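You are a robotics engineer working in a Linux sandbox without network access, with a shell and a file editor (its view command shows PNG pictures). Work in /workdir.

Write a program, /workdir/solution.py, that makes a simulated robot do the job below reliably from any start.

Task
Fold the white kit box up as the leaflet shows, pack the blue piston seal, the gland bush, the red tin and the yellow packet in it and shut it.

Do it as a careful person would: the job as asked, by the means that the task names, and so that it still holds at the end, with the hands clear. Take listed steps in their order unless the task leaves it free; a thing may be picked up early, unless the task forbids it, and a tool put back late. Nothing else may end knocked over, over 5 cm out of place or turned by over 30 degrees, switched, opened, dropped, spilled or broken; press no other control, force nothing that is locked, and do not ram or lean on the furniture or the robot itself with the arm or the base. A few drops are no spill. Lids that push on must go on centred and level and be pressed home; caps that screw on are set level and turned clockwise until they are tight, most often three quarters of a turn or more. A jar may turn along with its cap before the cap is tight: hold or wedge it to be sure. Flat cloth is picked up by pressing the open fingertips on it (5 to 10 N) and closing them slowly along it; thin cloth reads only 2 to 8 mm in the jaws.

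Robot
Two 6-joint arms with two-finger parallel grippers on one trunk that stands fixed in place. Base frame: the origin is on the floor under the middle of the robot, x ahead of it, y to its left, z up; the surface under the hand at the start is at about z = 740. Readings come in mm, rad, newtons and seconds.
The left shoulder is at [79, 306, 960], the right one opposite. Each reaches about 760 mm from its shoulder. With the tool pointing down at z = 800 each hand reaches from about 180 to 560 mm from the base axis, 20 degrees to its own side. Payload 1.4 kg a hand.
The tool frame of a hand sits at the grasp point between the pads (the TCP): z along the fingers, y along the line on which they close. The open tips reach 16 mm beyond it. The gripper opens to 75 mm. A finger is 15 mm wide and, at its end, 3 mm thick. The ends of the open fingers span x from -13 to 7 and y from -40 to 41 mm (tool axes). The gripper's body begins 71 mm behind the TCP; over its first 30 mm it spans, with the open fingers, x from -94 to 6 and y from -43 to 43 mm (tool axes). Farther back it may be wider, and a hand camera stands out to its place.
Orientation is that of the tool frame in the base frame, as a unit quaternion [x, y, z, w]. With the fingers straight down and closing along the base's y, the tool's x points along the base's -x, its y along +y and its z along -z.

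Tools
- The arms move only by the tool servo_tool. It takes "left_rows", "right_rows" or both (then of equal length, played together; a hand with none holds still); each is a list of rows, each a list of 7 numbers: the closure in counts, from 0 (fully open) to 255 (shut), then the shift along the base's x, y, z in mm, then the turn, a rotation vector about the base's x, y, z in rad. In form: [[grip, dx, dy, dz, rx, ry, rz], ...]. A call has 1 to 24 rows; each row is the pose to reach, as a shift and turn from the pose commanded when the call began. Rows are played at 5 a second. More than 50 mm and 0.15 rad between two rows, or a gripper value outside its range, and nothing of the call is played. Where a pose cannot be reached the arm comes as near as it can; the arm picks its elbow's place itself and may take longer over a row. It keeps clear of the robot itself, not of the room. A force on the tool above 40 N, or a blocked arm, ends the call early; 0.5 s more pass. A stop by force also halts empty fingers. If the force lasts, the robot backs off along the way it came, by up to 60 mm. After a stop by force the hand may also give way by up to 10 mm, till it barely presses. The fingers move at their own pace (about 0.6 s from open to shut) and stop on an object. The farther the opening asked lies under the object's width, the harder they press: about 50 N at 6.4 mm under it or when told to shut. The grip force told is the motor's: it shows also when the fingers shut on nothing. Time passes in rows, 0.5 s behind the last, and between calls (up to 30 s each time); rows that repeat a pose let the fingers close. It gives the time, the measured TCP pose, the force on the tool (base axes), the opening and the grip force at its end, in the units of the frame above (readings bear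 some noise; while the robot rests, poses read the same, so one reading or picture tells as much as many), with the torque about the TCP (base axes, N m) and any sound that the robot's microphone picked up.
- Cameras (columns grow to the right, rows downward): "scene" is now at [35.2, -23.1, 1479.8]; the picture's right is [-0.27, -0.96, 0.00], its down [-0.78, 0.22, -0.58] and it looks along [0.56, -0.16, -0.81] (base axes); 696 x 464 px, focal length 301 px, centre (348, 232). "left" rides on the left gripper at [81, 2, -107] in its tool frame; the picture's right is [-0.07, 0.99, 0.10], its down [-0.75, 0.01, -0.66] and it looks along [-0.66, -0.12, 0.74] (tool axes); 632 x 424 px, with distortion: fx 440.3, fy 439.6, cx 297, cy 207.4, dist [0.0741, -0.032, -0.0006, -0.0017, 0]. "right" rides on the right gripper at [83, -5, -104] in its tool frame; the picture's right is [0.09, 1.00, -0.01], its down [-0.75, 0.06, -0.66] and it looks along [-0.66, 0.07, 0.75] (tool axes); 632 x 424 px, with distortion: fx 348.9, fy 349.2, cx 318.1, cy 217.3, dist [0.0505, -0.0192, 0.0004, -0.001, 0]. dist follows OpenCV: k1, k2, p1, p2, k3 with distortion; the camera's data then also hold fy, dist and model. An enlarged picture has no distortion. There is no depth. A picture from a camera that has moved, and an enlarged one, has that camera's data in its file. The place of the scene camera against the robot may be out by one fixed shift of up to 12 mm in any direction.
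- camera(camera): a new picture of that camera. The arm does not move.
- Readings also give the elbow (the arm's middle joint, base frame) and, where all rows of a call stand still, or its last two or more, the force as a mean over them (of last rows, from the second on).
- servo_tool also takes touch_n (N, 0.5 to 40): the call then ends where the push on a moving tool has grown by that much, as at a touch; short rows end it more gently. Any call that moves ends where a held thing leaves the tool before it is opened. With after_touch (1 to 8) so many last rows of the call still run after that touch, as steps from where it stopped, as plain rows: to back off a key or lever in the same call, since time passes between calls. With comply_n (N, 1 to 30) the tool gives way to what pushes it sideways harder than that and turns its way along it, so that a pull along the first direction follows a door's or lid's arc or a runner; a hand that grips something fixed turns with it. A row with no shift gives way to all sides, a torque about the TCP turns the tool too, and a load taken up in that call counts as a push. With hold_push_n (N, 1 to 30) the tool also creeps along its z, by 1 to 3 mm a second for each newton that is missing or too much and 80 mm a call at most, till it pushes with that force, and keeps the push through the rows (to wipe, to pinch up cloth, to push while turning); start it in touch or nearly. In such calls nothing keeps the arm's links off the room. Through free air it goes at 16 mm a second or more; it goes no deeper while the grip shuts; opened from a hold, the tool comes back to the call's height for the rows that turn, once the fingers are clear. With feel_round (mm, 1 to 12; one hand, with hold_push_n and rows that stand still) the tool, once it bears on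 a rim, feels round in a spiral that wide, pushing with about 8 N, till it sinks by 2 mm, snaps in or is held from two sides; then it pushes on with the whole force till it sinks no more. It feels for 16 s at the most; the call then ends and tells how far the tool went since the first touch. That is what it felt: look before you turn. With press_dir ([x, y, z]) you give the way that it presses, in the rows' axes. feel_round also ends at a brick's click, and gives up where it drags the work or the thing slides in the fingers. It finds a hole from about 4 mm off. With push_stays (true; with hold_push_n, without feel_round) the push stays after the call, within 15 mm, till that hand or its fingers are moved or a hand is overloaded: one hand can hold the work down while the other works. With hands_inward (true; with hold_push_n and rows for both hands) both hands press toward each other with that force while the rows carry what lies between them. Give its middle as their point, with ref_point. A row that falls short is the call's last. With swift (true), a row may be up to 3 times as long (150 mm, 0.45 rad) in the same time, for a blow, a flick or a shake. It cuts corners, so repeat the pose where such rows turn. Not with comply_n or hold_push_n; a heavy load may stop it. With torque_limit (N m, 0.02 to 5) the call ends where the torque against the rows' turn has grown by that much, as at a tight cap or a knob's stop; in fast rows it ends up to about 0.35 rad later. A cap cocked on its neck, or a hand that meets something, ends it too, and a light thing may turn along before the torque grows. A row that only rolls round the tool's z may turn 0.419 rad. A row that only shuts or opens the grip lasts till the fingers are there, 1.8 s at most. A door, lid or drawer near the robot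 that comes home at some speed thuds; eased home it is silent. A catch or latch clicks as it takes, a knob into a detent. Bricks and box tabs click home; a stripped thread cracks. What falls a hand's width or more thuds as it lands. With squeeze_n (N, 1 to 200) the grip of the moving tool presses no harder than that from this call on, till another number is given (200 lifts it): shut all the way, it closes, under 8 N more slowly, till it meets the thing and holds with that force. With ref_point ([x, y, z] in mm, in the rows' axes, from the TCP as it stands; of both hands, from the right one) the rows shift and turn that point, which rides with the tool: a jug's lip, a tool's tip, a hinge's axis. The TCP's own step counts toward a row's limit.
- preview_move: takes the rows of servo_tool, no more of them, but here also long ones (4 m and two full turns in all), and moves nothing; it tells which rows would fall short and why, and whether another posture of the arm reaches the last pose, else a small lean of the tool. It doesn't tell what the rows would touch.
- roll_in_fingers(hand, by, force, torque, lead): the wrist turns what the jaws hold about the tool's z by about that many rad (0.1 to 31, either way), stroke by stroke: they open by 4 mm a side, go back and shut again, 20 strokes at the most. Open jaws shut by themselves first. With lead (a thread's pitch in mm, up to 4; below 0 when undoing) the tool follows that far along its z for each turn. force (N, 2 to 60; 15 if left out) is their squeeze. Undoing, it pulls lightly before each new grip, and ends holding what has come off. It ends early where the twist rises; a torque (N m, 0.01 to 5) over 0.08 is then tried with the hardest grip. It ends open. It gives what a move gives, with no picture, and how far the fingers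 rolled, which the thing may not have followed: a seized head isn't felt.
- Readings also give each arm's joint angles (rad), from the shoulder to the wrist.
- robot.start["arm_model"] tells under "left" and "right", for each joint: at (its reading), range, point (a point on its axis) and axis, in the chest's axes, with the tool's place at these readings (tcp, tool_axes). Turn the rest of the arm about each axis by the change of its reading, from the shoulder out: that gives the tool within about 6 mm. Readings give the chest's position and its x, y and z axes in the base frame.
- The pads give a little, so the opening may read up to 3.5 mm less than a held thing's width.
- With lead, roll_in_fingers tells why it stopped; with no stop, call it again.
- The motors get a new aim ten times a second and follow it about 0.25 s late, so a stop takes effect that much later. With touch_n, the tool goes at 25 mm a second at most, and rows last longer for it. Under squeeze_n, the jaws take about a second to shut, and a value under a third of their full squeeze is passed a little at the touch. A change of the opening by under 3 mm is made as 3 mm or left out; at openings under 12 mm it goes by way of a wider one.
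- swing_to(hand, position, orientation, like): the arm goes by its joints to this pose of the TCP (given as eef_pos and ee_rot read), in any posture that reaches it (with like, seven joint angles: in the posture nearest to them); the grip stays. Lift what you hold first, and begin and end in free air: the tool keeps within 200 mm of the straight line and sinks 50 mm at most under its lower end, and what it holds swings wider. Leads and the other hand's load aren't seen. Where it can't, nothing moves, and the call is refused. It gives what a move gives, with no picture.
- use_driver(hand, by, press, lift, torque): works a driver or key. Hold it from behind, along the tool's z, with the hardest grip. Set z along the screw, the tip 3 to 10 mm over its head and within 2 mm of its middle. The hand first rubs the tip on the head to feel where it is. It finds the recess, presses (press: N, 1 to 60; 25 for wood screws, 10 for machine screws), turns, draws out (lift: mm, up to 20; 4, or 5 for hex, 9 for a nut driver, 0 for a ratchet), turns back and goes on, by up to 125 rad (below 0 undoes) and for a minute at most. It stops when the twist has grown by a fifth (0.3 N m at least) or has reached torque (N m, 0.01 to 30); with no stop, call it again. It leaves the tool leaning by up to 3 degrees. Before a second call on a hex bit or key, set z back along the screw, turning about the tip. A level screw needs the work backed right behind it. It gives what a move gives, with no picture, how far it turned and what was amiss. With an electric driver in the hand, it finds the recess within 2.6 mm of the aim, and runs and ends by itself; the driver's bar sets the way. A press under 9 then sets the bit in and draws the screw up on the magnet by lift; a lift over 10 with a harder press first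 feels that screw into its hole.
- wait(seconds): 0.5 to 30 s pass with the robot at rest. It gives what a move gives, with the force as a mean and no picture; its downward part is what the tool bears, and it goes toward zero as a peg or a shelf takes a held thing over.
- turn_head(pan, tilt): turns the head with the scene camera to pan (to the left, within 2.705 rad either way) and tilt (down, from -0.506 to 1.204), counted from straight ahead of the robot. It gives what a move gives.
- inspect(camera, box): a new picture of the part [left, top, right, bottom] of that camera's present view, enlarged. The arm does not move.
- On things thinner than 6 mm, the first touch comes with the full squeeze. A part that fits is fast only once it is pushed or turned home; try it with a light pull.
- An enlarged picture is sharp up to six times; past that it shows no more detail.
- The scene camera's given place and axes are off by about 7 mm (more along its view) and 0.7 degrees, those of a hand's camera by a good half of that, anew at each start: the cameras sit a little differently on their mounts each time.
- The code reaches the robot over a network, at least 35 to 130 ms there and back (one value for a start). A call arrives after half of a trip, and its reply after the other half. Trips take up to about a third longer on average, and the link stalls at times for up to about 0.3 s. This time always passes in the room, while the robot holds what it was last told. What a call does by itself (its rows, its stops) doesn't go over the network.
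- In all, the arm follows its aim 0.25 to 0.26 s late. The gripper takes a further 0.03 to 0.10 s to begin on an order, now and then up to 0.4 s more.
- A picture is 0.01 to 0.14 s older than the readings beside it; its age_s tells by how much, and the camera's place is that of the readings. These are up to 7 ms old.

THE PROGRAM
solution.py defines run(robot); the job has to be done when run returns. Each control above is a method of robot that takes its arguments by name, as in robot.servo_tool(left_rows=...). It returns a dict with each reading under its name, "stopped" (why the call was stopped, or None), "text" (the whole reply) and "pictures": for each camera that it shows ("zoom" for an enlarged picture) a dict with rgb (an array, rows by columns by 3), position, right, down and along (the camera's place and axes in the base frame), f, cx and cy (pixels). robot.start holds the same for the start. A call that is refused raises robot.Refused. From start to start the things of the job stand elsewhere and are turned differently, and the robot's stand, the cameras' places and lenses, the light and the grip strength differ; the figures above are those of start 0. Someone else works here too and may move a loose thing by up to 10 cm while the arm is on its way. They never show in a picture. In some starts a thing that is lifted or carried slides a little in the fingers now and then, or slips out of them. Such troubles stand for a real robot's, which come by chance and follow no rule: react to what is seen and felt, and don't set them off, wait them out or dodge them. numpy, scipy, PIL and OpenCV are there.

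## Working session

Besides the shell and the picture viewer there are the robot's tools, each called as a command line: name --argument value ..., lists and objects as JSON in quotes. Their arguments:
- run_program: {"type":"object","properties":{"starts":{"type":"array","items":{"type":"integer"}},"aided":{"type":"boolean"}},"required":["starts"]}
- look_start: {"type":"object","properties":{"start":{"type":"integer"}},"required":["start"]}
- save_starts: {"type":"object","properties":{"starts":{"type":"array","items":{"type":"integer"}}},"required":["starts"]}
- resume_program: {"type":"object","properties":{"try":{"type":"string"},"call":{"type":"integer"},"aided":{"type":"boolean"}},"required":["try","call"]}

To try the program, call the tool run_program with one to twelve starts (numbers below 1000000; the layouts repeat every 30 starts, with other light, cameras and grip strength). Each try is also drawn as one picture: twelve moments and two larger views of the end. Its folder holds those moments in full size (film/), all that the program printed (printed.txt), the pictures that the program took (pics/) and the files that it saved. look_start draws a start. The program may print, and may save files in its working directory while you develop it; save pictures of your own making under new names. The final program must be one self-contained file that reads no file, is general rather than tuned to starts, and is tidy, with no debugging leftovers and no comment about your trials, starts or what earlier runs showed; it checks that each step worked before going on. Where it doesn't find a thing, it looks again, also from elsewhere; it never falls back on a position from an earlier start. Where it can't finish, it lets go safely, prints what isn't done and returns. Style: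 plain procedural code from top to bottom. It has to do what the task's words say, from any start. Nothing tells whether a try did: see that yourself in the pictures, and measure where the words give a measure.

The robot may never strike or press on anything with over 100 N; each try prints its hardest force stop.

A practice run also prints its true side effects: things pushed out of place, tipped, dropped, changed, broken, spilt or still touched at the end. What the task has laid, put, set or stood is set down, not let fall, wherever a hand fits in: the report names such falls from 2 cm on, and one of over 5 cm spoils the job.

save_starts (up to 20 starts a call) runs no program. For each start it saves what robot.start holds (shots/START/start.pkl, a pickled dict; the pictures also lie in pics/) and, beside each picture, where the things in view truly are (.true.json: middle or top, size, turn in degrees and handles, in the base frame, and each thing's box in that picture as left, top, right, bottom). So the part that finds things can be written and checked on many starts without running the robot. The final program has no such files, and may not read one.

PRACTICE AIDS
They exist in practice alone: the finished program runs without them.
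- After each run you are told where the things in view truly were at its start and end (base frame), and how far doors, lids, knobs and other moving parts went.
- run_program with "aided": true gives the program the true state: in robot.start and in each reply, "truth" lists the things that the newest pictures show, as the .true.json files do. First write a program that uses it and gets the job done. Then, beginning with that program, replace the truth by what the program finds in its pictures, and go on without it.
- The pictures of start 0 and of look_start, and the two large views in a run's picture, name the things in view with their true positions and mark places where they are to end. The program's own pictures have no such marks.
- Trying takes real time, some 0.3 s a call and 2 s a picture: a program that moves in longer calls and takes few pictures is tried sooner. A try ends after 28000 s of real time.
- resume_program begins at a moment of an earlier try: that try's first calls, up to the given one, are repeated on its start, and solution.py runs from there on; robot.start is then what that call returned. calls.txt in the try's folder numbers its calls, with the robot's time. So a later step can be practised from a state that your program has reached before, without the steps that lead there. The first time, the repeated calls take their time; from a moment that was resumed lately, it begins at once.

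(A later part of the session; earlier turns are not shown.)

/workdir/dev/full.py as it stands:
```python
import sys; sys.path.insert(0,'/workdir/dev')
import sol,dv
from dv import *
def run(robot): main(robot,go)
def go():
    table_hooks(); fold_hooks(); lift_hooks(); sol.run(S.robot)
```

run_program --starts '[163,164,165,166,167,168,169,170,171,172]'

```text
start 163: the program ran to its end; ended at 781 s after 865 calls; force stops 0; side effects: none; picture: runs/122_start163/film.png
truly, at the start (base frame, mm): white kit box middle [424.0, 150.0, 733.0], turned -95.0 degrees; blue piston seal middle [497.0, -66.0, 740.0], turned -130.0 degrees; white kit box inside top [425.0, 150.0, 734.0], turned -95.0 degrees; gland bush middle [626.0, -230.0, 741.0], turned 37.0 degrees; red tin middle [446.0, 320.0, 740.0], turned 114.0 degrees; yellow packet middle [374.0, 341.0, 740.0], turned 163.0 degrees; white kit box left front ear middle [334.0, 268.0, 733.0], turned to -0.0 degrees (shut 90.0, open 0.0); white kit box left side middle [433.0, 259.0, 733.0], turned to 0.0 degrees (shut 90.0, open 0.0); white kit box wall top middle [301.0, 161.0, 733.0], turned to -0.0 degrees (shut 90.0, open 0.0); white kit box inner wall middle [276.0, 163.0, 733.0], turned to 0.0 degrees (shut 90.0, open 0.0); white kit box front wall middle [327.0, 159.0, 733.0], turned to -0.0 degrees (shut 90.0, open 0.0); white kit box left back ear middle [529.0, 251.0, 733.0], turned to 0.0 degrees (shut 90.0, open 0.0); white kit box right front ear middle [315.0, 50.0, 733.0], turned to -0.0 degrees (shut 90.0, open 0.0); white kit box back wall middle [520.0, 142.0, 733.0], turned to -0.0 degrees (shut 90.0, open 0.0); white kit box right side middle [414.0, 42.0, 733.0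], turned to 0.0 degrees (shut 90.0, open 0.0); white kit box left lid wing middle [623.0, 233.0, 733.0], turned to 0.0 degrees (shut 90.0, open 0.0)
truly, at the end (base frame, mm): white kit box middle [321.0, -6.0, 733.0], turned -86.0 degrees; white kit box inside top [323.0, -6.0, 734.0], turned -86.0 degrees
truly, parts that move: white kit box left front ear turns from 90 (shut) to 0 (open) degrees: -0 at the start, -77.4 to 172 on the way, 89.6 at the end; white kit box left side turns from 90 (shut) to 0 (open) degrees: 0 at the start, 0 to 160.7 on the way, 90 at the end; white kit box wall top turns from 90 (shut) to 0 (open) degrees: -0 at the start, -0 to 98.2 on the way, 84.1 at the end; white kit box inner wall turns from 90 (shut) to 0 (open) degrees: 0 at the start, -7.2 to 109.4 on the way, 94.9 at the end; white kit box front wall turns from 90 (shut) to 0 (open) degrees: -0 at the start, -0 to 90.6 on the way, 89.4 at the end; white kit box left back ear turns from 90 (shut) to 0 (open) degrees: 0 at the start, -77.4 to 172 on the way, 89.4 at the end; white kit box right front ear turns from 90 (shut) to 0 (open) degrees: -0 at the start, -78.9 to 172 on the way, 89.6 at the end; white kit box back wall turns from 90 (shut) to 0 (open) degrees: -0 at the start, -0.9 to 90.5 on the way, 87.5 at the end
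The box is folded, packed and shut.

start 164: the program ran to its end; ended at 442 s after 485 calls; force stops 1, the hardest at 50 N; side effects: none; picture: runs/122_start164/film.png
truly, at the start (base frame, mm): white kit box middle [331.0, 111.0, 741.0], turned -123.0 degrees; blue piston seal middle [339.0, -203.0, 749.0], turned 74.0 degrees; white kit box inside top [332.0, 110.0, 743.0], turned -123.0 degrees; gland bush middle [321.0, 300.0, 749.0], turned 29.0 degrees; red tin middle [272.0, -127.0, 749.0], turned 7.0 degrees; yellow packet middle [195.0, 356.0, 750.0], turned -120.0 degrees; white kit box right side middle [271.0, 19.0, 741.0], turned to 0.0 degrees (shut 90.0, open 0.0); white kit box left front ear middle [306.0, 256.0, 741.0], turned to -0.0 degrees (shut 90.0, open 0.0); white kit box right back ear middle [352.0, -33.0, 741.0], turned to 0.0 degrees (shut 90.0, open 0.0); white kit box left side middle [390.0, 203.0, 741.0], turned to 0.0 degrees (shut 90.0, open 0.0); white kit box front wall middle [249.0, 164.0, 741.0], turned to 0.0 degrees (shut 90.0, open 0.0); white kit box wall top middle [228.0, 178.0, 741.0], turned to 0.0 degrees (shut 90.0, open 0.0); white kit box right front ear middle [188.0, 73.0, 741.0], turned to -0.0 degrees (shut 90.0, open 0.0); white kit box inner wall middle [206.0, 191.0, 741.0], turned to 0.0 degrees (shut 90.0, open 0.0); white kit box back wall middle [412.0, 58.0, 742.0], turned to 0.0 degrees (shut 90.0, open 0.0); white kit box right lid wing middle [437.0, -76.0, 741.0], turned to 0.0 degrees (shut 90.0, open 0.0)
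truly, at the end (base frame, mm): white kit box middle [449.0, -10.0, 742.0], turned -100.0 degrees; blue piston seal middle [357.0, -315.0, 749.0], turned 52.0 degrees; white kit box inside top [451.0, -10.0, 743.0], turned -100.0 degrees; gland bush middle [368.0, 322.0, 749.0], turned -12.0 degrees; red tin middle [297.0, -389.0, 749.0], turned -111.0 degrees; yellow packet middle [195.0, 356.0, 750.0], turned -120.0 degrees; leaflet middle [598.0, 467.0, 873.0], turned -87.0 degrees
truly, parts that move: white kit box right side turns from 90 (shut) to 0 (open) degrees: 0 at the start, 0 to 161.2 on the way, 88 at the end; white kit box left front ear turns from 90 (shut) to 0 (open) degrees: -0 at the start, -78.4 to 172 on the way, 87.9 at the end; white kit box right back ear turns from 90 (shut) to 0 (open) degrees: 0 at the start, -78.9 to 172 on the way, 90 at the end; white kit box left side turns from 90 (shut) to 0 (open) degrees: 0 at the start, 0 to 160.9 on the way, 89.2 at the end; white kit box front wall turns from 90 (shut) to 0 (open) degrees: 0 at the start, 0 to 89.4 on the way, 46.6 at the end; white kit box wall top turns from 90 (shut) to 0 (open) degrees: 0 at the start, 0 to 60.7 on the way, 35 at the end; white kit box right front ear turns from 90 (shut) to 0 (open) degrees: -0 at the start, -78.9 to 172 on the way, 90.3 at the end; white kit box inner wall turns from 90 (shut) to 0 (open) degrees: 0 at the start, -7.3 to 17.4 on the way, 1.5 at the end
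Gave up because stopped in row 5 (right hand): the force on the tool passed its limit at 50 N (the readings are from after the stop); the commanded pose is now the measured one. Not done: fold the box, pack the blue piston seal, pack the gland bush, pack the red tin, pack the yellow packet, shut the box.

start 165: the program ran to its end; ended at 744 s after 812 calls; force stops 0; side effects: none; picture: runs/122_start165/film.png
truly, at the start (base frame, mm): white kit box middle [458.0, -31.0, 745.0], turned -83.0 degrees; blue piston seal middle [506.0, -234.0, 752.0], turned -96.0 degrees; white kit box inside top [460.0, -31.0, 747.0], turned -83.0 degrees; gland bush middle [306.0, -209.0, 753.0], turned 132.0 degrees; red tin middle [461.0, 220.0, 753.0], turned 10.0 degrees; yellow packet middle [341.0, 167.0, 752.0], turned 103.0 degrees; white kit box right front ear middle [372.0, -151.0, 745.0], turned to -0.0 degrees (shut 90.0, open 0.0); white kit box left front ear middle [346.0, 65.0, 745.0], turned to -0.0 degrees (shut 90.0, open 0.0); white kit box right side middle [471.0, -139.0, 745.0], turned to 0.0 degrees (shut 90.0, open 0.0); white kit box wall top middle [336.0, -46.0, 745.0], turned to -0.0 degrees (shut 90.0, open 0.0); white kit box inner wall middle [311.0, -49.0, 745.0], turned to 0.0 degrees (shut 90.0, open 0.0); white kit box left side middle [445.0, 77.0, 745.0], turned to 0.0 degrees (shut 90.0, open 0.0); white kit box front wall middle [362.0, -43.0, 745.0], turned to -0.0 degrees (shut 90.0, open 0.0); white kit box right back ear middle [566.0, -128.0, 745.0], turned to 0.0 degrees (shut 90.0, open 0.0); white kit box left back ear middle [540.0, 89.0, 745.0], turned to 0.0 degrees (shut 90.0, open 0.0); white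 kit box back wall middle [554.0, -19.0, 745.0], turned to -0.0 degrees (shut 90.0, open 0.0)
truly, at the end (base frame, mm): white kit box middle [327.0, -6.0, 745.0], turned -87.0 degrees; white kit box inside top [329.0, -6.0, 747.0], turned -87.0 degrees
truly, parts that move: white kit box right front ear turns from 90 (shut) to 0 (open) degrees: -0 at the start, -78.9 to 172 on the way, 89.6 at the end; white kit box left front ear turns from 90 (shut) to 0 (open) degrees: -0 at the start, -78.3 to 172 on the way, 89.6 at the end; white kit box right side turns from 90 (shut) to 0 (open) degrees: 0 at the start, 0 to 161.4 on the way, 89.9 at the end; white kit box wall top turns from 90 (shut) to 0 (open) degrees: -0 at the start, -0 to 97.9 on the way, 83.5 at the end; white kit box inner wall turns from 90 (shut) to 0 (open) degrees: 0 at the start, -4.4 to 109.3 on the way, 95.5 at the end; white kit box left side turns from 90 (shut) to 0 (open) degrees: 0 at the start, 0 to 160.9 on the way, 90.3 at the end; white kit box front wall turns from 90 (shut) to 0 (open) degrees: -0 at the start, -0 to 90.6 on the way, 89.4 at the end; white kit box right back ear turns from 90 (shut) to 0 (open) degrees: 0 at the start, -78.9 to 172 on the way, 89.4 at the end
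The box is folded, packed and shut.

start 166: the program ran to its end; ended at 829 s after 858 calls; force stops 0; side effects: none; picture: runs/122_start166/film.png
truly, at the start (base frame, mm): white kit box middle [361.0, 7.0, 735.0], turned -92.0 degrees; blue piston seal middle [283.0, 229.0, 742.0], turned 62.0 degrees; white kit box inside top [363.0, 7.0, 737.0], turned -92.0 degrees; gland bush middle [517.0, 226.0, 742.0], turned -103.0 degrees; red tin middle [344.0, -291.0, 743.0], turned -123.0 degrees; yellow packet middle [295.0, -183.0, 743.0], turned -99.0 degrees; white kit box left front ear middle [266.0, 120.0, 735.0], turned to -0.0 degrees (shut 90.0, open 0.0); white kit box left side middle [365.0, 116.0, 735.0], turned to 0.0 degrees (shut 90.0, open 0.0); white kit box front wall middle [264.0, 11.0, 735.0], turned to -0.0 degrees (shut 90.0, open 0.0); white kit box wall top middle [238.0, 12.0, 735.0], turned to -0.0 degrees (shut 90.0, open 0.0); white kit box inner wall middle [213.0, 13.0, 735.0], turned to 0.0 degrees (shut 90.0, open 0.0); white kit box left back ear middle [461.0, 112.0, 735.0], turned to 0.0 degrees (shut 90.0, open 0.0); white kit box right front ear middle [257.0, -98.0, 735.0], turned to -0.0 degrees (shut 90.0, open 0.0); white kit box right side middle [357.0, -102.0, 735.0], turned to 0.0 degrees (shut 90.0, open 0.0); white kit box back wall middle [458.0, 3.0, 735.0], turned to -0.0 degrees (shut 90.0, open 0.0); white kit box right back ear middle [453.0, -106.0, 735.0], turned to 0.0 degrees (shut 90.0, open 0.0)
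truly, at the end (base frame, mm): white kit box middle [340.0, -17.0, 735.0], turned -87.0 degrees; white kit box inside top [342.0, -17.0, 737.0], turned -87.0 degrees
truly, parts that move: white kit box left front ear turns from 90 (shut) to 0 (open) degrees: -0 at the start, -78.9 to 172 on the way, 89.6 at the end; white kit box left side turns from 90 (shut) to 0 (open) degrees: 0 at the start, 0 to 161.1 on the way, 90.5 at the end; white kit box front wall turns from 90 (shut) to 0 (open) degrees: -0 at the start, -0 to 90.6 on the way, 89.4 at the end; white kit box wall top turns from 90 (shut) to 0 (open) degrees: -0 at the start, -0 to 98.2 on the way, 85.8 at the end; white kit box inner wall turns from 90 (shut) to 0 (open) degrees: 0 at the start, -7.3 to 109.8 on the way, 93.3 at the end; white kit box left back ear turns from 90 (shut) to 0 (open) degrees: 0 at the start, -78.8 to 172 on the way, 89.4 at the end; white kit box right front ear turns from 90 (shut) to 0 (open) degrees: -0 at the start, -78.1 to 172 on the way, 89.6 at the end; white kit box right side turns from 90 (shut) to 0 (open) degrees: 0 at the start, 0 to 160.8 on the way, 90 at the end
carry_in: the red tin is not in the jaws
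The box is folded, packed and shut.

start 167: the program ran to its end; ended at 824 s after 909 calls; force stops 0; side effects: none; picture: runs/122_start167/film.png
truly, at the start (base frame, mm): white kit box middle [394.0, -47.0, 732.0], turned -108.0 degrees; blue piston seal middle [377.0, -275.0, 739.0], turned -141.0 degrees; white kit box inside top [396.0, -48.0, 733.0], turned -108.0 degrees; gland bush middle [367.0, 194.0, 739.0], turned 61.0 degrees; red tin middle [480.0, 137.0, 740.0], turned -126.0 degrees; yellow packet middle [298.0, -251.0, 740.0], turned 111.0 degrees; white kit box right side middle [362.0, -151.0, 732.0], turned to 0.0 degrees (shut 90.0, open 0.0); white kit box inner wall middle [253.0, -3.0, 732.0], turned to 0.0 degrees (shut 90.0, open 0.0); white kit box wall top middle [277.0, -10.0, 732.0], turned to -0.0 degrees (shut 90.0, open 0.0); white kit box left front ear middle [333.0, 87.0, 732.0], turned to -0.0 degrees (shut 90.0, open 0.0); white kit box front wall middle [302.0, -18.0, 732.0], turned to -0.0 degrees (shut 90.0, open 0.0); white kit box right front ear middle [267.0, -121.0, 732.0], turned to -0.0 degrees (shut 90.0, open 0.0); white kit box right back ear middle [453.0, -180.0, 732.0], turned to 0.0 degrees (shut 90.0, open 0.0); white kit box left side middle [427.0, 57.0, 732.0], turned to 0.0 degrees (shut 90.0, open 0.0); white kit box back wall middle [487.0, -76.0, 732.0], turned to -0.0 degrees (shut 90.0, open 0.0); white kit box right lid wing middle [547.0, -199.0, 732.0], turned to 0.0 degrees (shut 90.0, open 0.0)
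truly, at the end (base frame, mm): white kit box middle [332.0, -9.0, 732.0], turned -89.0 degrees; white kit box inside top [333.0, -9.0, 733.0], turned -89.0 degrees
truly, parts that move: white kit box right side turns from 90 (shut) to 0 (open) degrees: 0 at the start, 0 to 160.8 on the way, 90 at the end; white kit box inner wall turns from 90 (shut) to 0 (open) degrees: 0 at the start, -5.7 to 109.4 on the way, 92.8 at the end; white kit box wall top turns from 90 (shut) to 0 (open) degrees: -0 at the start, -0 to 98 on the way, 86.3 at the end; white kit box left front ear turns from 90 (shut) to 0 (open) degrees: -0 at the start, -78.6 to 172 on the way, 89.6 at the end; white kit box front wall turns from 90 (shut) to 0 (open) degrees: -0 at the start, -0 to 90.6 on the way, 89.4 at the end; white kit box right front ear turns from 90 (shut) to 0 (open) degrees: -0 at the start, -78.2 to 172 on the way, 89.6 at the end; white kit box right back ear turns from 90 (shut) to 0 (open) degrees: 0 at the start, -78.2 to 172 on the way, 89.4 at the end; white kit box left side turns from 90 (shut) to 0 (open) degrees: 0 at the start, 0 to 161 on the way, 91.1 at the end
The box is folded, packed and shut.

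start 168: the program ran to its end; ended at 777 s after 834 calls; force stops 0; side effects: none; picture: runs/122_start168/film.png
truly, at the start (base frame, mm): white kit box middle [430.0, -151.0, 745.0], turned -111.0 degrees; blue piston seal middle [495.0, 230.0, 751.0], turned 166.0 degrees; white kit box inside top [432.0, -151.0, 746.0], turned -111.0 degrees; gland bush middle [384.0, -326.0, 752.0], turned -167.0 degrees; red tin middle [427.0, -393.0, 752.0], turned -58.0 degrees; yellow packet middle [304.0, 177.0, 752.0], turned 83.0 degrees; white kit box right front ear middle [298.0, -216.0, 745.0], turned to -0.0 degrees (shut 90.0, open 0.0); white kit box right side middle [391.0, -252.0, 745.0], turned to 0.0 degrees (shut 90.0, open 0.0); white kit box front wall middle [340.0, -115.0, 745.0], turned to -0.0 degrees (shut 90.0, open 0.0); white kit box wall top middle [316.0, -106.0, 745.0], turned to -0.0 degrees (shut 90.0, open 0.0); white kit box inner wall middle [292.0, -97.0, 745.0], turned to 0.0 degrees (shut 90.0, open 0.0); white kit box left front ear middle [377.0, -13.0, 745.0], turned to -0.0 degrees (shut 90.0, open 0.0); white kit box right back ear middle [480.0, -287.0, 745.0], turned to 0.0 degrees (shut 90.0, open 0.0); white kit box back wall middle [521.0, -186.0, 745.0], turned to -0.0 degrees (shut 90.0, open 0.0); white kit box left side middle [470.0, -49.0, 745.0], turned to 0.0 degrees (shut 90.0, open 0.0); white kit box right lid wing middle [573.0, -312.0, 745.0], turned to 0.0 degrees (shut 90.0, open 0.0)
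truly, at the end (base frame, mm): white kit box middle [326.0, -70.0, 745.0], turned -86.0 degrees; white kit box inside top [327.0, -70.0, 746.0], turned -86.0 degrees; white kit box right side middle [331.0, -157.0, 767.0], turned to 89.9 degrees (shut 90.0, open 0.0); white kit box right lid wing middle [336.0, -151.0, 769.0], turned to 93.1 degrees (shut 90.0, open 0.0)
truly, parts that move: white kit box right front ear turns from 90 (shut) to 0 (open) degrees: -0 at the start, -78.9 to 172 on the way, 89.6 at the end; white kit box right side turns from 90 (shut) to 0 (open) degrees: 0 at the start, 0 to 161.3 on the way, 89.9 at the end; white kit box front wall turns from 90 (shut) to 0 (open) degrees: -0 at the start, -0 to 90.6 on the way, 89.4 at the end; white kit box wall top turns from 90 (shut) to 0 (open) degrees: -0 at the start, -0 to 97.7 on the way, 83.9 at the end; white kit box inner wall turns from 90 (shut) to 0 (open) degrees: 0 at the start, -2.4 to 108.9 on the way, 95.1 at the end; white kit box left front ear turns from 90 (shut) to 0 (open) degrees: -0 at the start, -78.7 to 172 on the way, 89.6 at the end; white kit box right back ear turns from 90 (shut) to 0 (open) degrees: 0 at the start, -78.9 to 172 on the way, 89.4 at the end; white kit box back wall turns from 90 (shut) to 0 (open) degrees: -0 at the start, -1.2 to 90.5 on the way, 87.9 at the end
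The box is folded, packed and shut.

start 169: the program ran to its end; ended at 773 s after 877 calls; force stops 0; side effects: none; picture: runs/122_start169/film.png
truly, at the start (base frame, mm): white kit box middle [507.0, -129.0, 746.0], turned -120.0 degrees; blue piston seal middle [487.0, 108.0, 752.0], turned -118.0 degrees; white kit box inside top [508.0, -130.0, 747.0], turned -120.0 degrees; gland bush middle [387.0, 191.0, 753.0], turned 19.0 degrees; red tin middle [445.0, -426.0, 753.0], turned 14.0 degrees; yellow packet middle [306.0, -287.0, 753.0], turned 54.0 degrees; white kit box right front ear middle [366.0, -173.0, 746.0], turned to -0.0 degrees (shut 90.0, open 0.0); white kit box right side middle [452.0, -223.0, 746.0], turned to 0.0 degrees (shut 90.0, open 0.0); white kit box inner wall middle [379.0, -54.0, 746.0], turned to 0.0 degrees (shut 90.0, open 0.0); white kit box wall top middle [401.0, -67.0, 746.0], turned to -0.0 degrees (shut 90.0, open 0.0); white kit box front wall middle [423.0, -80.0, 746.0], turned to -0.0 degrees (shut 90.0, open 0.0); white kit box right back ear middle [535.0, -272.0, 746.0], turned to 0.0 degrees (shut 90.0, open 0.0); white kit box left front ear middle [476.0, 15.0, 746.0], turned to -0.0 degrees (shut 90.0, open 0.0); white kit box back wall middle [590.0, -178.0, 746.0], turned to -0.0 degrees (shut 90.0, open 0.0); white kit box right lid wing middle [622.0, -311.0, 746.0], turned to 0.0 degrees (shut 90.0, open 0.0); white kit box left side middle [562.0, -35.0, 746.0], turned to 0.0 degrees (shut 90.0, open 0.0)
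truly, at the end (base frame, mm): white kit box middle [326.0, -66.0, 746.0], turned -90.0 degrees; white kit box inside top [327.0, -66.0, 747.0], turned -90.0 degrees; white kit box right side middle [325.0, -152.0, 768.0], turned to 90.7 degrees (shut 90.0, open 0.0); white kit box right lid wing middle [330.0, -147.0, 770.0], turned to 92.1 degrees (shut 90.0, open 0.0)
truly, parts that move: white kit box right front ear turns from 90 (shut) to 0 (open) degrees: -0 at the start, -78.9 to 172 on the way, 89.6 at the end; white kit box right side turns from 90 (shut) to 0 (open) degrees: 0 at the start, 0 to 161.1 on the way, 90.7 at the end; white kit box inner wall turns from 90 (shut) to 0 (open) degrees: 0 at the start, -7 to 109.5 on the way, 92.3 at the end; white kit box wall top turns from 90 (shut) to 0 (open) degrees: -0 at the start, -0 to 98.1 on the way, 86.8 at the end; white kit box front wall turns from 90 (shut) to 0 (open) degrees: -0 at the start, -0 to 90.6 on the way, 89.4 at the end; white kit box right back ear turns from 90 (shut) to 0 (open) degrees: 0 at the start, -78.9 to 172 on the way, 89.4 at the end; white kit box left front ear turns from 90 (shut) to 0 (open) degrees: -0 at the start, -78.9 to 172 on the way, 89.6 at the end; white kit box back wall turns from 90 (shut) to 0 (open) degrees: -0 at the start, -1.1 to 90.5 on the way, 87.5 at the end
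The box is folded, packed and shut.

start 170: the program ran to its end; ended at 495 s after 490 calls; force stops 0; side effects: none; picture: runs/122_start170/film.png
truly, at the start (base frame, mm): white kit box middle [472.0, -26.0, 749.0], turned -118.0 degrees; blue piston seal middle [434.0, 179.0, 757.0], turned -121.0 degrees; white kit box inside top [474.0, -27.0, 751.0], turned -118.0 degrees; gland bush middle [535.0, -256.0, 756.0], turned 63.0 degrees; red tin middle [524.0, 199.0, 757.0], turned 107.0 degrees; yellow packet middle [427.0, -255.0, 756.0], turned -110.0 degrees; white kit box left front ear middle [437.0, 117.0, 749.0], turned to -0.0 degrees (shut 90.0, open 0.0)
truly, at the end (base frame, mm): white kit box middle [419.0, -123.0, 749.0], turned -100.0 degrees; blue piston seal middle [406.0, 233.0, 757.0], turned -115.0 degrees; white kit box inside top [420.0, -123.0, 751.0], turned -100.0 degrees; gland bush middle [390.0, -334.0, 756.0], turned 51.0 degrees; red tin middle [524.0, 199.0, 757.0], turned 107.0 degrees; yellow packet middle [302.0, -382.0, 756.0], turned 130.0 degrees; white kit box right front ear middle [302.0, -212.0, 749.0], turned to 0.1 degrees (shut 90.0, open 0.0); white kit box right side middle [399.0, -230.0, 749.0], turned to 0.1 degrees (shut 90.0, open 0.0); white kit box right back ear middle [494.0, -247.0, 749.0], turned to 0.1 degrees (shut 90.0, open 0.0)
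truly, parts that move: white kit box left front ear turns from 90 (shut) to 0 (open) degrees: -0 at the start, -0 to -0 on the way, 0 at the end; white kit box right side turns from 90 (shut) to 0 (open) degrees: 0 at the start, 0 to 0.1 on the way, 0.1 at the end; white kit box right front ear turns from 90 (shut) to 0 (open) degrees: -0 at the start, -0 to 0.1 on the way, 0.1 at the end; white kit box right back ear turns from 90 (shut) to 0 (open) degrees: 0 at the start, 0 to 0.1 on the way, 0.1 at the end; white kit box inner wall turns from 90 (shut) to 0 (open) degrees: 0 at the start, 0 to 0 on the way, 0 at the end; white kit box wall top turns from 90 (shut) to 0 (open) degrees: -0 at the start, -0 to -0 on the way, 0 at the end; white kit box right lid wing turns from 90 (shut) to 0 (open) degrees: 0 at the start, 0 to 0 on the way, 0 at the end; white kit box front wall turns from 90 (shut) to 0 (open) degrees: -0 at the start, -0 to -0 on the way, 0 at the end
advance_blank: the yellow packet is not in the jaws
advance_blank: the yellow packet is not in the jaws
Gave up because the blank does not slide to its place. Not done: fold the box, pack the blue piston seal, pack the gland bush, pack the red tin, pack the yellow packet, shut the box.

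start 171: the program ran to its end; ended at 804 s after 902 calls; force stops 0; side effects: none; picture: runs/122_start171/film.png
truly, at the start (base frame, mm): white kit box middle [364.0, 62.0, 736.0], turned -83.0 degrees; blue piston seal middle [416.0, -168.0, 744.0], turned 103.0 degrees; white kit box inside top [365.0, 62.0, 738.0], turned -83.0 degrees; gland bush middle [471.0, 407.0, 744.0], turned 131.0 degrees; red tin middle [321.0, -132.0, 744.0], turned 78.0 degrees; yellow packet middle [315.0, 441.0, 745.0], turned -47.0 degrees; white kit box right front ear middle [278.0, -58.0, 736.0], turned to -0.0 degrees (shut 90.0, open 0.0); white kit box left side middle [351.0, 170.0, 736.0], turned to 0.0 degrees (shut 90.0, open 0.0); white kit box front wall middle [268.0, 50.0, 736.0], turned to -0.0 degrees (shut 90.0, open 0.0); white kit box wall top middle [242.0, 47.0, 736.0], turned to -0.0 degrees (shut 90.0, open 0.0); white kit box right side middle [377.0, -47.0, 736.0], turned to 0.0 degrees (shut 90.0, open 0.0); white kit box inner wall middle [217.0, 44.0, 736.0], turned to 0.0 degrees (shut 90.0, open 0.0); white kit box left back ear middle [446.0, 182.0, 736.0], turned to 0.0 degrees (shut 90.0, open 0.0); white kit box left front ear middle [252.0, 158.0, 736.0], turned to -0.0 degrees (shut 90.0, open 0.0); white kit box left lid wing middle [541.0, 183.0, 736.0], turned to 0.0 degrees (shut 90.0, open 0.0); white kit box right back ear middle [472.0, -35.0, 736.0], turned to 0.0 degrees (shut 90.0, open 0.0)
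truly, at the end (base frame, mm): white kit box middle [341.0, -33.0, 736.0], turned -92.0 degrees; white kit box inside top [342.0, -33.0, 738.0], turned -92.0 degrees
truly, parts that move: white kit box right front ear turns from 90 (shut) to 0 (open) degrees: -0 at the start, -78 to 172 on the way, 89.6 at the end; white kit box left side turns from 90 (shut) to 0 (open) degrees: 0 at the start, 0 to 161.1 on the way, 90.7 at the end; white kit box front wall turns from 90 (shut) to 0 (open) degrees: -0 at the start, -0 to 90.6 on the way, 89.4 at the end; white kit box wall top turns from 90 (shut) to 0 (open) degrees: -0 at the start, -0 to 97.7 on the way, 85.7 at the end; white kit box right side turns from 90 (shut) to 0 (open) degrees: 0 at the start, 0 to 160.8 on the way, 89.9 at the end; white kit box inner wall turns from 90 (shut) to 0 (open) degrees: 0 at the start, -1.7 to 109.4 on the way, 93.4 at the end; white kit box left back ear turns from 90 (shut) to 0 (open) degrees: 0 at the start, -78.9 to 172 on the way, 89.4 at the end; white kit box left front ear turns from 90 (shut) to 0 (open) degrees: -0 at the start, -78.9 to 172 on the way, 89.6 at the end
The box is folded, packed and shut.

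start 172: the program ran to its end; ended at 785 s after 894 calls; force stops 0; side effects: none; picture: runs/122_start172/film.png
truly, at the start (base frame, mm): white kit box middle [340.0, -20.0, 736.0], turned -100.0 degrees; blue piston seal middle [418.0, -414.0, 742.0], turned -35.0 degrees; white kit box inside top [342.0, -20.0, 737.0], turned -100.0 degrees; gland bush middle [289.0, 243.0, 744.0], turned 32.0 degrees; red tin middle [433.0, -277.0, 743.0], turned -138.0 degrees; yellow packet middle [449.0, 254.0, 744.0], turned 166.0 degrees; white kit box left side middle [359.0, 88.0, 736.0], turned to 0.0 degrees (shut 90.0, open 0.0); white kit box left front ear middle [261.0, 105.0, 736.0], turned to -0.0 degrees (shut 90.0, open 0.0); white kit box left back ear middle [454.0, 71.0, 736.0], turned to 0.0 degrees (shut 90.0, open 0.0); white kit box right side middle [321.0, -127.0, 736.0], turned to 0.0 degrees (shut 90.0, open 0.0); white kit box right front ear middle [223.0, -110.0, 736.0], turned to -0.0 degrees (shut 90.0, open 0.0); white kit box front wall middle [245.0, -3.0, 736.0], turned to -0.0 degrees (shut 90.0, open 0.0); white kit box right back ear middle [416.0, -144.0, 736.0], turned to 0.0 degrees (shut 90.0, open 0.0); white kit box back wall middle [435.0, -36.0, 736.0], turned to -0.0 degrees (shut 90.0, open 0.0); white kit box left lid wing middle [545.0, 45.0, 736.0], turned to 0.0 degrees (shut 90.0, open 0.0); white kit box wall top middle [219.0, 2.0, 736.0], turned to -0.0 degrees (shut 90.0, open 0.0)
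truly, at the end (base frame, mm): white kit box middle [344.0, -26.0, 736.0], turned -87.0 degrees; white kit box inside top [346.0, -26.0, 737.0], turned -87.0 degrees
truly, parts that move: white kit box left side turns from 90 (shut) to 0 (open) degrees: 0 at the start, 0 to 157.9 on the way, 89.7 at the end; white kit box left front ear turns from 90 (shut) to 0 (open) degrees: -0 at the start, -65.2 to 172 on the way, 89.6 at the end; white kit box left back ear turns from 90 (shut) to 0 (open) degrees: 0 at the start, -65.1 to 172 on the way, 89.5 at the end; white kit box right side turns from 90 (shut) to 0 (open) degrees: 0 at the start, 0 to 160.5 on the way, 89.5 at the end; white kit box right front ear turns from 90 (shut) to 0 (open) degrees: -0 at the start, -76.7 to 172 on the way, 89.6 at the end; white kit box front wall turns from 90 (shut) to 0 (open) degrees: -0 at the start, -0 to 90.6 on the way, 89.3 at the end; white kit box right back ear turns from 90 (shut) to 0 (open) degrees: 0 at the start, -76.7 to 172 on the way, 89.5 at the end; white kit box back wall turns from 90 (shut) to 0 (open) degrees: -0 at the start, -1 to 90.5 on the way, 88.7 at the end
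lift_side: stopped in row 1 (right hand): the arm was blocked; the commanded pose is now the measured one
carry_in: the gland bush is not in the jaws
The box is folded, packed and shut.
```

```bash
cd /workdir; tail -n 40 runs/122_start164/calls.txt | cut -c1-220; ls runs/122_start164 runs/122_start164/pics | tail -30
```

```text
446 408.0 s servo_tool
447 408.8 s swing_to
448 408.9 s inspect
449 409.0 s camera
450 410.3 s preview_move
451 413.7 s servo_tool
452 413.8 s preview_move
453 415.4 s servo_tool
454 415.5 s preview_move
455 416.8 s servo_tool
456 416.9 s preview_move
457 418.1 s servo_tool
458 418.2 s preview_move
459 419.2 s servo_tool
460 419.3 s preview_move
461 420.5 s servo_tool
462 420.6 s preview_move
463 422.1 s servo_tool
464 422.2 s preview_move
465 423.2 s servo_tool
466 423.3 s preview_move
467 424.6 s servo_tool
468 424.8 s preview_move
469 426.1 s servo_tool
470 426.2 s preview_move
471 427.8 s servo_tool
472 427.9 s preview_move
473 429.7 s servo_tool
474 429.8 s preview_move
475 430.8 s servo_tool
476 431.6 s swing_to
477 431.7 s preview_move
478 433.7 s servo_tool
479 433.8 s preview_move
480 435.4 s servo_tool
481 436.2 s swing_to
482 436.4 s preview_move
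483 440.0 s servo_tool
484 440.1 s preview_move
485 442.1 s servo_tool
347_right.json
347_right.png
379_zoom.json
379_zoom.png
380_right.json
380_right.png
384_zoom.json
384_zoom.png
404_zoom.json
404_zoom.png
405_right.json
405_right.png
411_zoom.json
411_zoom.png
431_zoom.json
431_zoom.png
432_left.json
432_left.png
435_zoom.json
435_zoom.png
467_zoom.json
467_zoom.png
468_left.json
468_left.png
472_zoom.json
472_zoom.png
486_zoom.json
486_zoom.png
487_left.json
487_left.png
```

View /workdir/runs/122_start170/film.png

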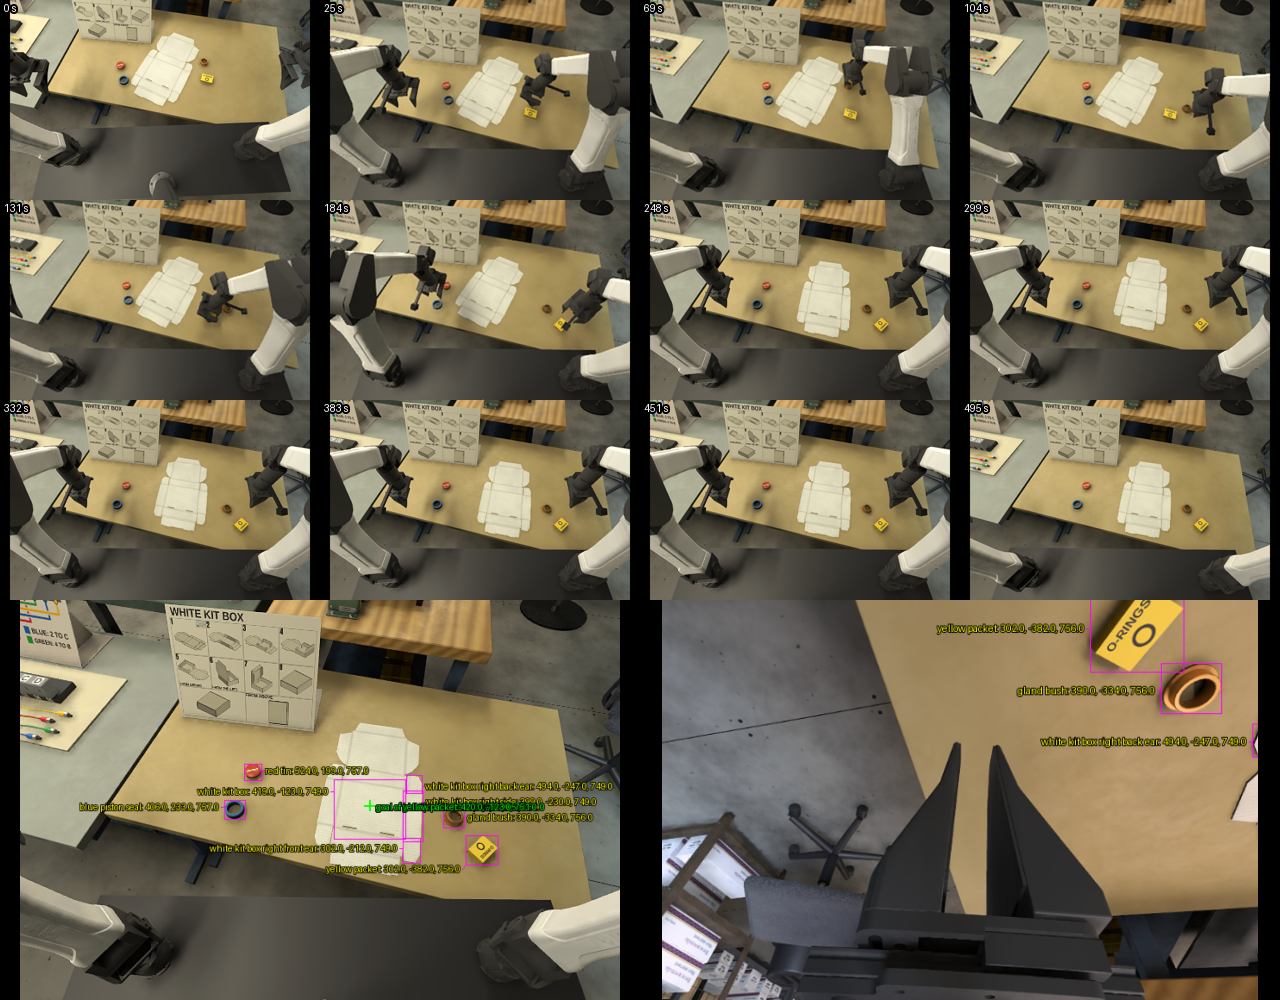

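```bash
cd /workdir && cp dev/full.py solution.py
```

```text
(no output)
```

run_program --starts '[164,170,172]' --aided true

```text
start 164: the program ran to its end; ended at 926 s after 992 calls; force stops 0; side effects: none; picture: runs/123_start164/film.png
truly, at the start (base frame, mm): white kit box middle [331.0, 111.0, 741.0], turned -123.0 degrees; blue piston seal middle [339.0, -203.0, 749.0], turned 74.0 degrees; white kit box inside top [332.0, 110.0, 743.0], turned -123.0 degrees; gland bush middle [321.0, 300.0, 749.0], turned 29.0 degrees; red tin middle [272.0, -127.0, 749.0], turned 7.0 degrees; yellow packet middle [195.0, 356.0, 750.0], turned -120.0 degrees; white kit box right side middle [271.0, 19.0, 741.0], turned to 0.0 degrees (shut 90.0, open 0.0); white kit box left front ear middle [306.0, 256.0, 741.0], turned to -0.0 degrees (shut 90.0, open 0.0); white kit box right back ear middle [352.0, -33.0, 741.0], turned to 0.0 degrees (shut 90.0, open 0.0); white kit box left side middle [390.0, 203.0, 741.0], turned to 0.0 degrees (shut 90.0, open 0.0); white kit box front wall middle [249.0, 164.0, 741.0], turned to 0.0 degrees (shut 90.0, open 0.0); white kit box wall top middle [228.0, 178.0, 741.0], turned to 0.0 degrees (shut 90.0, open 0.0); white kit box right front ear middle [188.0, 73.0, 741.0], turned to -0.0 degrees (shut 90.0, open 0.0); white kit box inner wall middle [206.0, 191.0, 741.0], turned to 0.0 degrees (shut 90.0, open 0.0); white kit box back wall middle [412.0, 58.0, 742.0], turned to 0.0 degrees (shut 90.0, open 0.0); white kit box right lid wing middle [437.0, -76.0, 741.0], turned to 0.0 degrees (shut 90.0, open 0.0)
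truly, at the end (base frame, mm): white kit box middle [343.0, -80.0, 741.0], turned -90.0 degrees; white kit box inside top [344.0, -80.0, 743.0], turned -90.0 degrees; leaflet middle [598.0, 467.0, 873.0], turned -87.0 degrees; white kit box right side middle [343.0, -166.0, 764.0], turned to 90.0 degrees (shut 90.0, open 0.0); white kit box right lid wing middle [348.0, -161.0, 766.0], turned to 93.0 degrees (shut 90.0, open 0.0)
truly, parts that move: white kit box right side turns from 90 (shut) to 0 (open) degrees: 0 at the start, 0 to 161 on the way, 90 at the end; white kit box left front ear turns from 90 (shut) to 0 (open) degrees: -0 at the start, -77.2 to 172 on the way, 89.6 at the end; white kit box right back ear turns from 90 (shut) to 0 (open) degrees: 0 at the start, -78.8 to 172 on the way, 89.4 at the end; white kit box left side turns from 90 (shut) to 0 (open) degrees: 0 at the start, 0 to 160.6 on the way, 90 at the end; white kit box front wall turns from 90 (shut) to 0 (open) degrees: 0 at the start, -0.1 to 90.5 on the way, 89.4 at the end; white kit box wall top turns from 90 (shut) to 0 (open) degrees: 0 at the start, 0 to 97.4 on the way, 85.4 at the end; white kit box right front ear turns from 90 (shut) to 0 (open) degrees: -0 at the start, -78.8 to 172 on the way, 89.6 at the end; white kit box inner wall turns from 90 (shut) to 0 (open) degrees: 0 at the start, -7.5 to 99.9 on the way, 93.7 at the end

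start 170: the program ran to its end; ended at 453 s after 435 calls; force stops 0; side effects: none; picture: runs/123_start170/film.png
truly, at the start (base frame, mm): white kit box middle [472.0, -26.0, 749.0], turned -118.0 degrees; blue piston seal middle [434.0, 179.0, 757.0], turned -121.0 degrees; white kit box inside top [474.0, -27.0, 751.0], turned -118.0 degrees; gland bush middle [535.0, -256.0, 756.0], turned 63.0 degrees; red tin middle [524.0, 199.0, 757.0], turned 107.0 degrees; yellow packet middle [427.0, -255.0, 756.0], turned -110.0 degrees; white kit box left front ear middle [437.0, 117.0, 749.0], turned to -0.0 degrees (shut 90.0, open 0.0)
truly, at the end (base frame, mm): white kit box middle [421.0, -122.0, 749.0], turned -101.0 degrees; blue piston seal middle [432.0, 279.0, 757.0], turned -118.0 degrees; white kit box inside top [422.0, -122.0, 751.0], turned -101.0 degrees; gland bush middle [465.0, -345.0, 756.0], turned 51.0 degrees; red tin middle [524.0, 199.0, 757.0], turned 107.0 degrees; yellow packet middle [364.0, -329.0, 756.0], turned 173.0 degrees; white kit box right front ear middle [303.0, -211.0, 749.0], turned to 0.0 degrees (shut 90.0, open 0.0); white kit box right side middle [401.0, -229.0, 749.0], turned to 0.0 degrees (shut 90.0, open 0.0)
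truly, parts that move: white kit box left front ear turns from 90 (shut) to 0 (open) degrees: -0 at the start, -0 to -0 on the way, 0 at the end; white kit box right side turns from 90 (shut) to 0 (open) degrees: 0 at the start, 0 to 0 on the way, 0 at the end; white kit box right front ear turns from 90 (shut) to 0 (open) degrees: -0 at the start, -0 to -0 on the way, 0 at the end; white kit box right back ear turns from 90 (shut) to 0 (open) degrees: 0 at the start, 0 to 0 on the way, 0 at the end; white kit box inner wall turns from 90 (shut) to 0 (open) degrees: 0 at the start, 0 to 0 on the way, 0 at the end; white kit box wall top turns from 90 (shut) to 0 (open) degrees: -0 at the start, -0 to -0 on the way, 0 at the end; white kit box right lid wing turns from 90 (shut) to 0 (open) degrees: 0 at the start, 0 to 0 on the way, 0 at the end; white kit box front wall turns from 90 (shut) to 0 (open) degrees: -0 at the start, -0 to -0 on the way, 0 at the end

start 172: the program ran to its end; ended at 709 s after 804 calls; force stops 0; side effects: none; picture: runs/123_start172/film.png
truly, at the start (base frame, mm): white kit box middle [340.0, -20.0, 736.0], turned -100.0 degrees; blue piston seal middle [418.0, -414.0, 742.0], turned -35.0 degrees; white kit box inside top [342.0, -20.0, 737.0], turned -100.0 degrees; gland bush middle [289.0, 243.0, 744.0], turned 32.0 degrees; red tin middle [433.0, -277.0, 743.0], turned -138.0 degrees; yellow packet middle [449.0, 254.0, 744.0], turned 166.0 degrees; white kit box left side middle [359.0, 88.0, 736.0], turned to 0.0 degrees (shut 90.0, open 0.0); white kit box left front ear middle [261.0, 105.0, 736.0], turned to -0.0 degrees (shut 90.0, open 0.0); white kit box left back ear middle [454.0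, 71.0, 736.0], turned to 0.0 degrees (shut 90.0, open 0.0); white kit box right side middle [321.0, -127.0, 736.0], turned to 0.0 degrees (shut 90.0, open 0.0); white kit box right front ear middle [223.0, -110.0, 736.0], turned to -0.0 degrees (shut 90.0, open 0.0); white kit box front wall middle [245.0, -3.0, 736.0], turned to -0.0 degrees (shut 90.0, open 0.0); white kit box right back ear middle [416.0, -144.0, 736.0], turned to 0.0 degrees (shut 90.0, open 0.0); white kit box back wall middle [435.0, -36.0, 736.0], turned to -0.0 degrees (shut 90.0, open 0.0); white kit box left lid wing middle [545.0, 45.0, 736.0], turned to 0.0 degrees (shut 90.0, open 0.0); white kit box wall top middle [219.0, 2.0, 736.0], turned to -0.0 degrees (shut 90.0, open 0.0)
truly, at the end (base frame, mm): white kit box middle [353.0, -25.0, 736.0], turned -91.0 degrees; white kit box inside top [355.0, -25.0, 737.0], turned -91.0 degrees
truly, parts that move: white kit box left side turns from 90 (shut) to 0 (open) degrees: 0 at the start, 0 to 160.7 on the way, 89.9 at the end; white kit box left front ear turns from 90 (shut) to 0 (open) degrees: -0 at the start, -77.5 to 172 on the way, 89.6 at the end; white kit box left back ear turns from 90 (shut) to 0 (open) degrees: 0 at the start, -77.4 to 172 on the way, 89.4 at the end; white kit box right side turns from 90 (shut) to 0 (open) degrees: 0 at the start, 0 to 160.6 on the way, 89.6 at the end; white kit box right front ear turns from 90 (shut) to 0 (open) degrees: -0 at the start, -76.8 to 172 on the way, 89.6 at the end; white kit box front wall turns from 90 (shut) to 0 (open) degrees: -0 at the start, -0 to 90.6 on the way, 89.3 at the end; white kit box right back ear turns from 90 (shut) to 0 (open) degrees: 0 at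 the start, -76.7 to 172 on the way, 89.4 at the end; white kit box back wall turns from 90 (shut) to 0 (open) degrees: -0 at the start, -2.1 to 90.5 on the way, 90.1 at the end
```

```bash
cd /workdir && cp dev/good_112.py solution.py; grep -v "^ " runs/123_start170/log.txt | grep -i "see_blank\|place\|PRINT\|FIT" | cut -c1-170 | tail -45; cat dev/hh.py | head -30; cat dev/res.py
```

```text
6 place [ 430. -120.  -99.] [('y', [-4.0, -15.0], 18.0), ('b', [3.0, -16.0], 18.0), ('r', [5.0, -17.0], 18.0), ('g', [-7.0, -13.0], 18.0)]
PRINT Gave up because the blank does not slide to its place. Not done: fold the box, pack the blue piston seal, pack the gland bush, pack the red tin, pack the yellow pac
"""hh.py run start a b : readings of calls a..b in box frame (or base with -b)"""
import sys,pickle; sys.path.insert(0,'/workdir/dev')
import dv,sol,numpy as np
from sol import *
a=sys.argv[1:]; dv.load(int(a[0]),a[1]); lo,hi=int(a[2]),int(a[3])
ks=[k for k in dv.D.states if k<=lo]
if ks: vars(S).update(pickle.loads(dv.D.states[max(ks)])[0])
for n,st,r in pickle.load(open(dv.D.dir+'/hist.pkl','rb')):
    dv.truth(r); t=dv.tr()
    if lo<=n<=hi:
        ks=[k for k in dv.D.states if k<n]
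        if ks: vars(S).update(pickle.loads(dv.D.states[max(ks)])[0])
        S.reply=r; o=[]
        for s in HAND:
            if '-'+HAND[-s][0] in a: continue
            tip,R,_=true_pose(s,read_joints(s)); F=np.array(r[HAND[s]+'_wrist_force'])
            if '-b' in a: tip=tip-S.x[3]*Z
            else: tip=(tip-at(0,0,0))@spin(S.x[2]); F=F@spin(S.x[2])
            o.append('%s%s F%s g%.0f'%(HAND[s][0],tip.round().astype(int),F.round().astype(int),gap(s))+(' h%.0f ty%.1f'%(bearing_of(-R[:,0]),deg(R[2,1])) if '-b' in a else '')+(' q%s'%deg(read_joints(s)).round().astype(int) if '-q' in a else ''))
        print(n,[x for x in st if x not in('go','move','attempt')][-1:][0] if st else '',*o,t)
"""res.py run_start call 'code' : write a resume wrapper"""
import sys
open('/workdir/solution.py','w').write(f"""import sys; sys.path.insert(0,'/workdir/dev')
import sol,dv
from dv import *
def run(robot): main(robot,go,('{sys.argv[1]}',{sys.argv[2]}))
def go():
    table_hooks(); fold_hooks(); lift_hooks(); exec({sys.argv[3]!r},vars(sol))
""")
```

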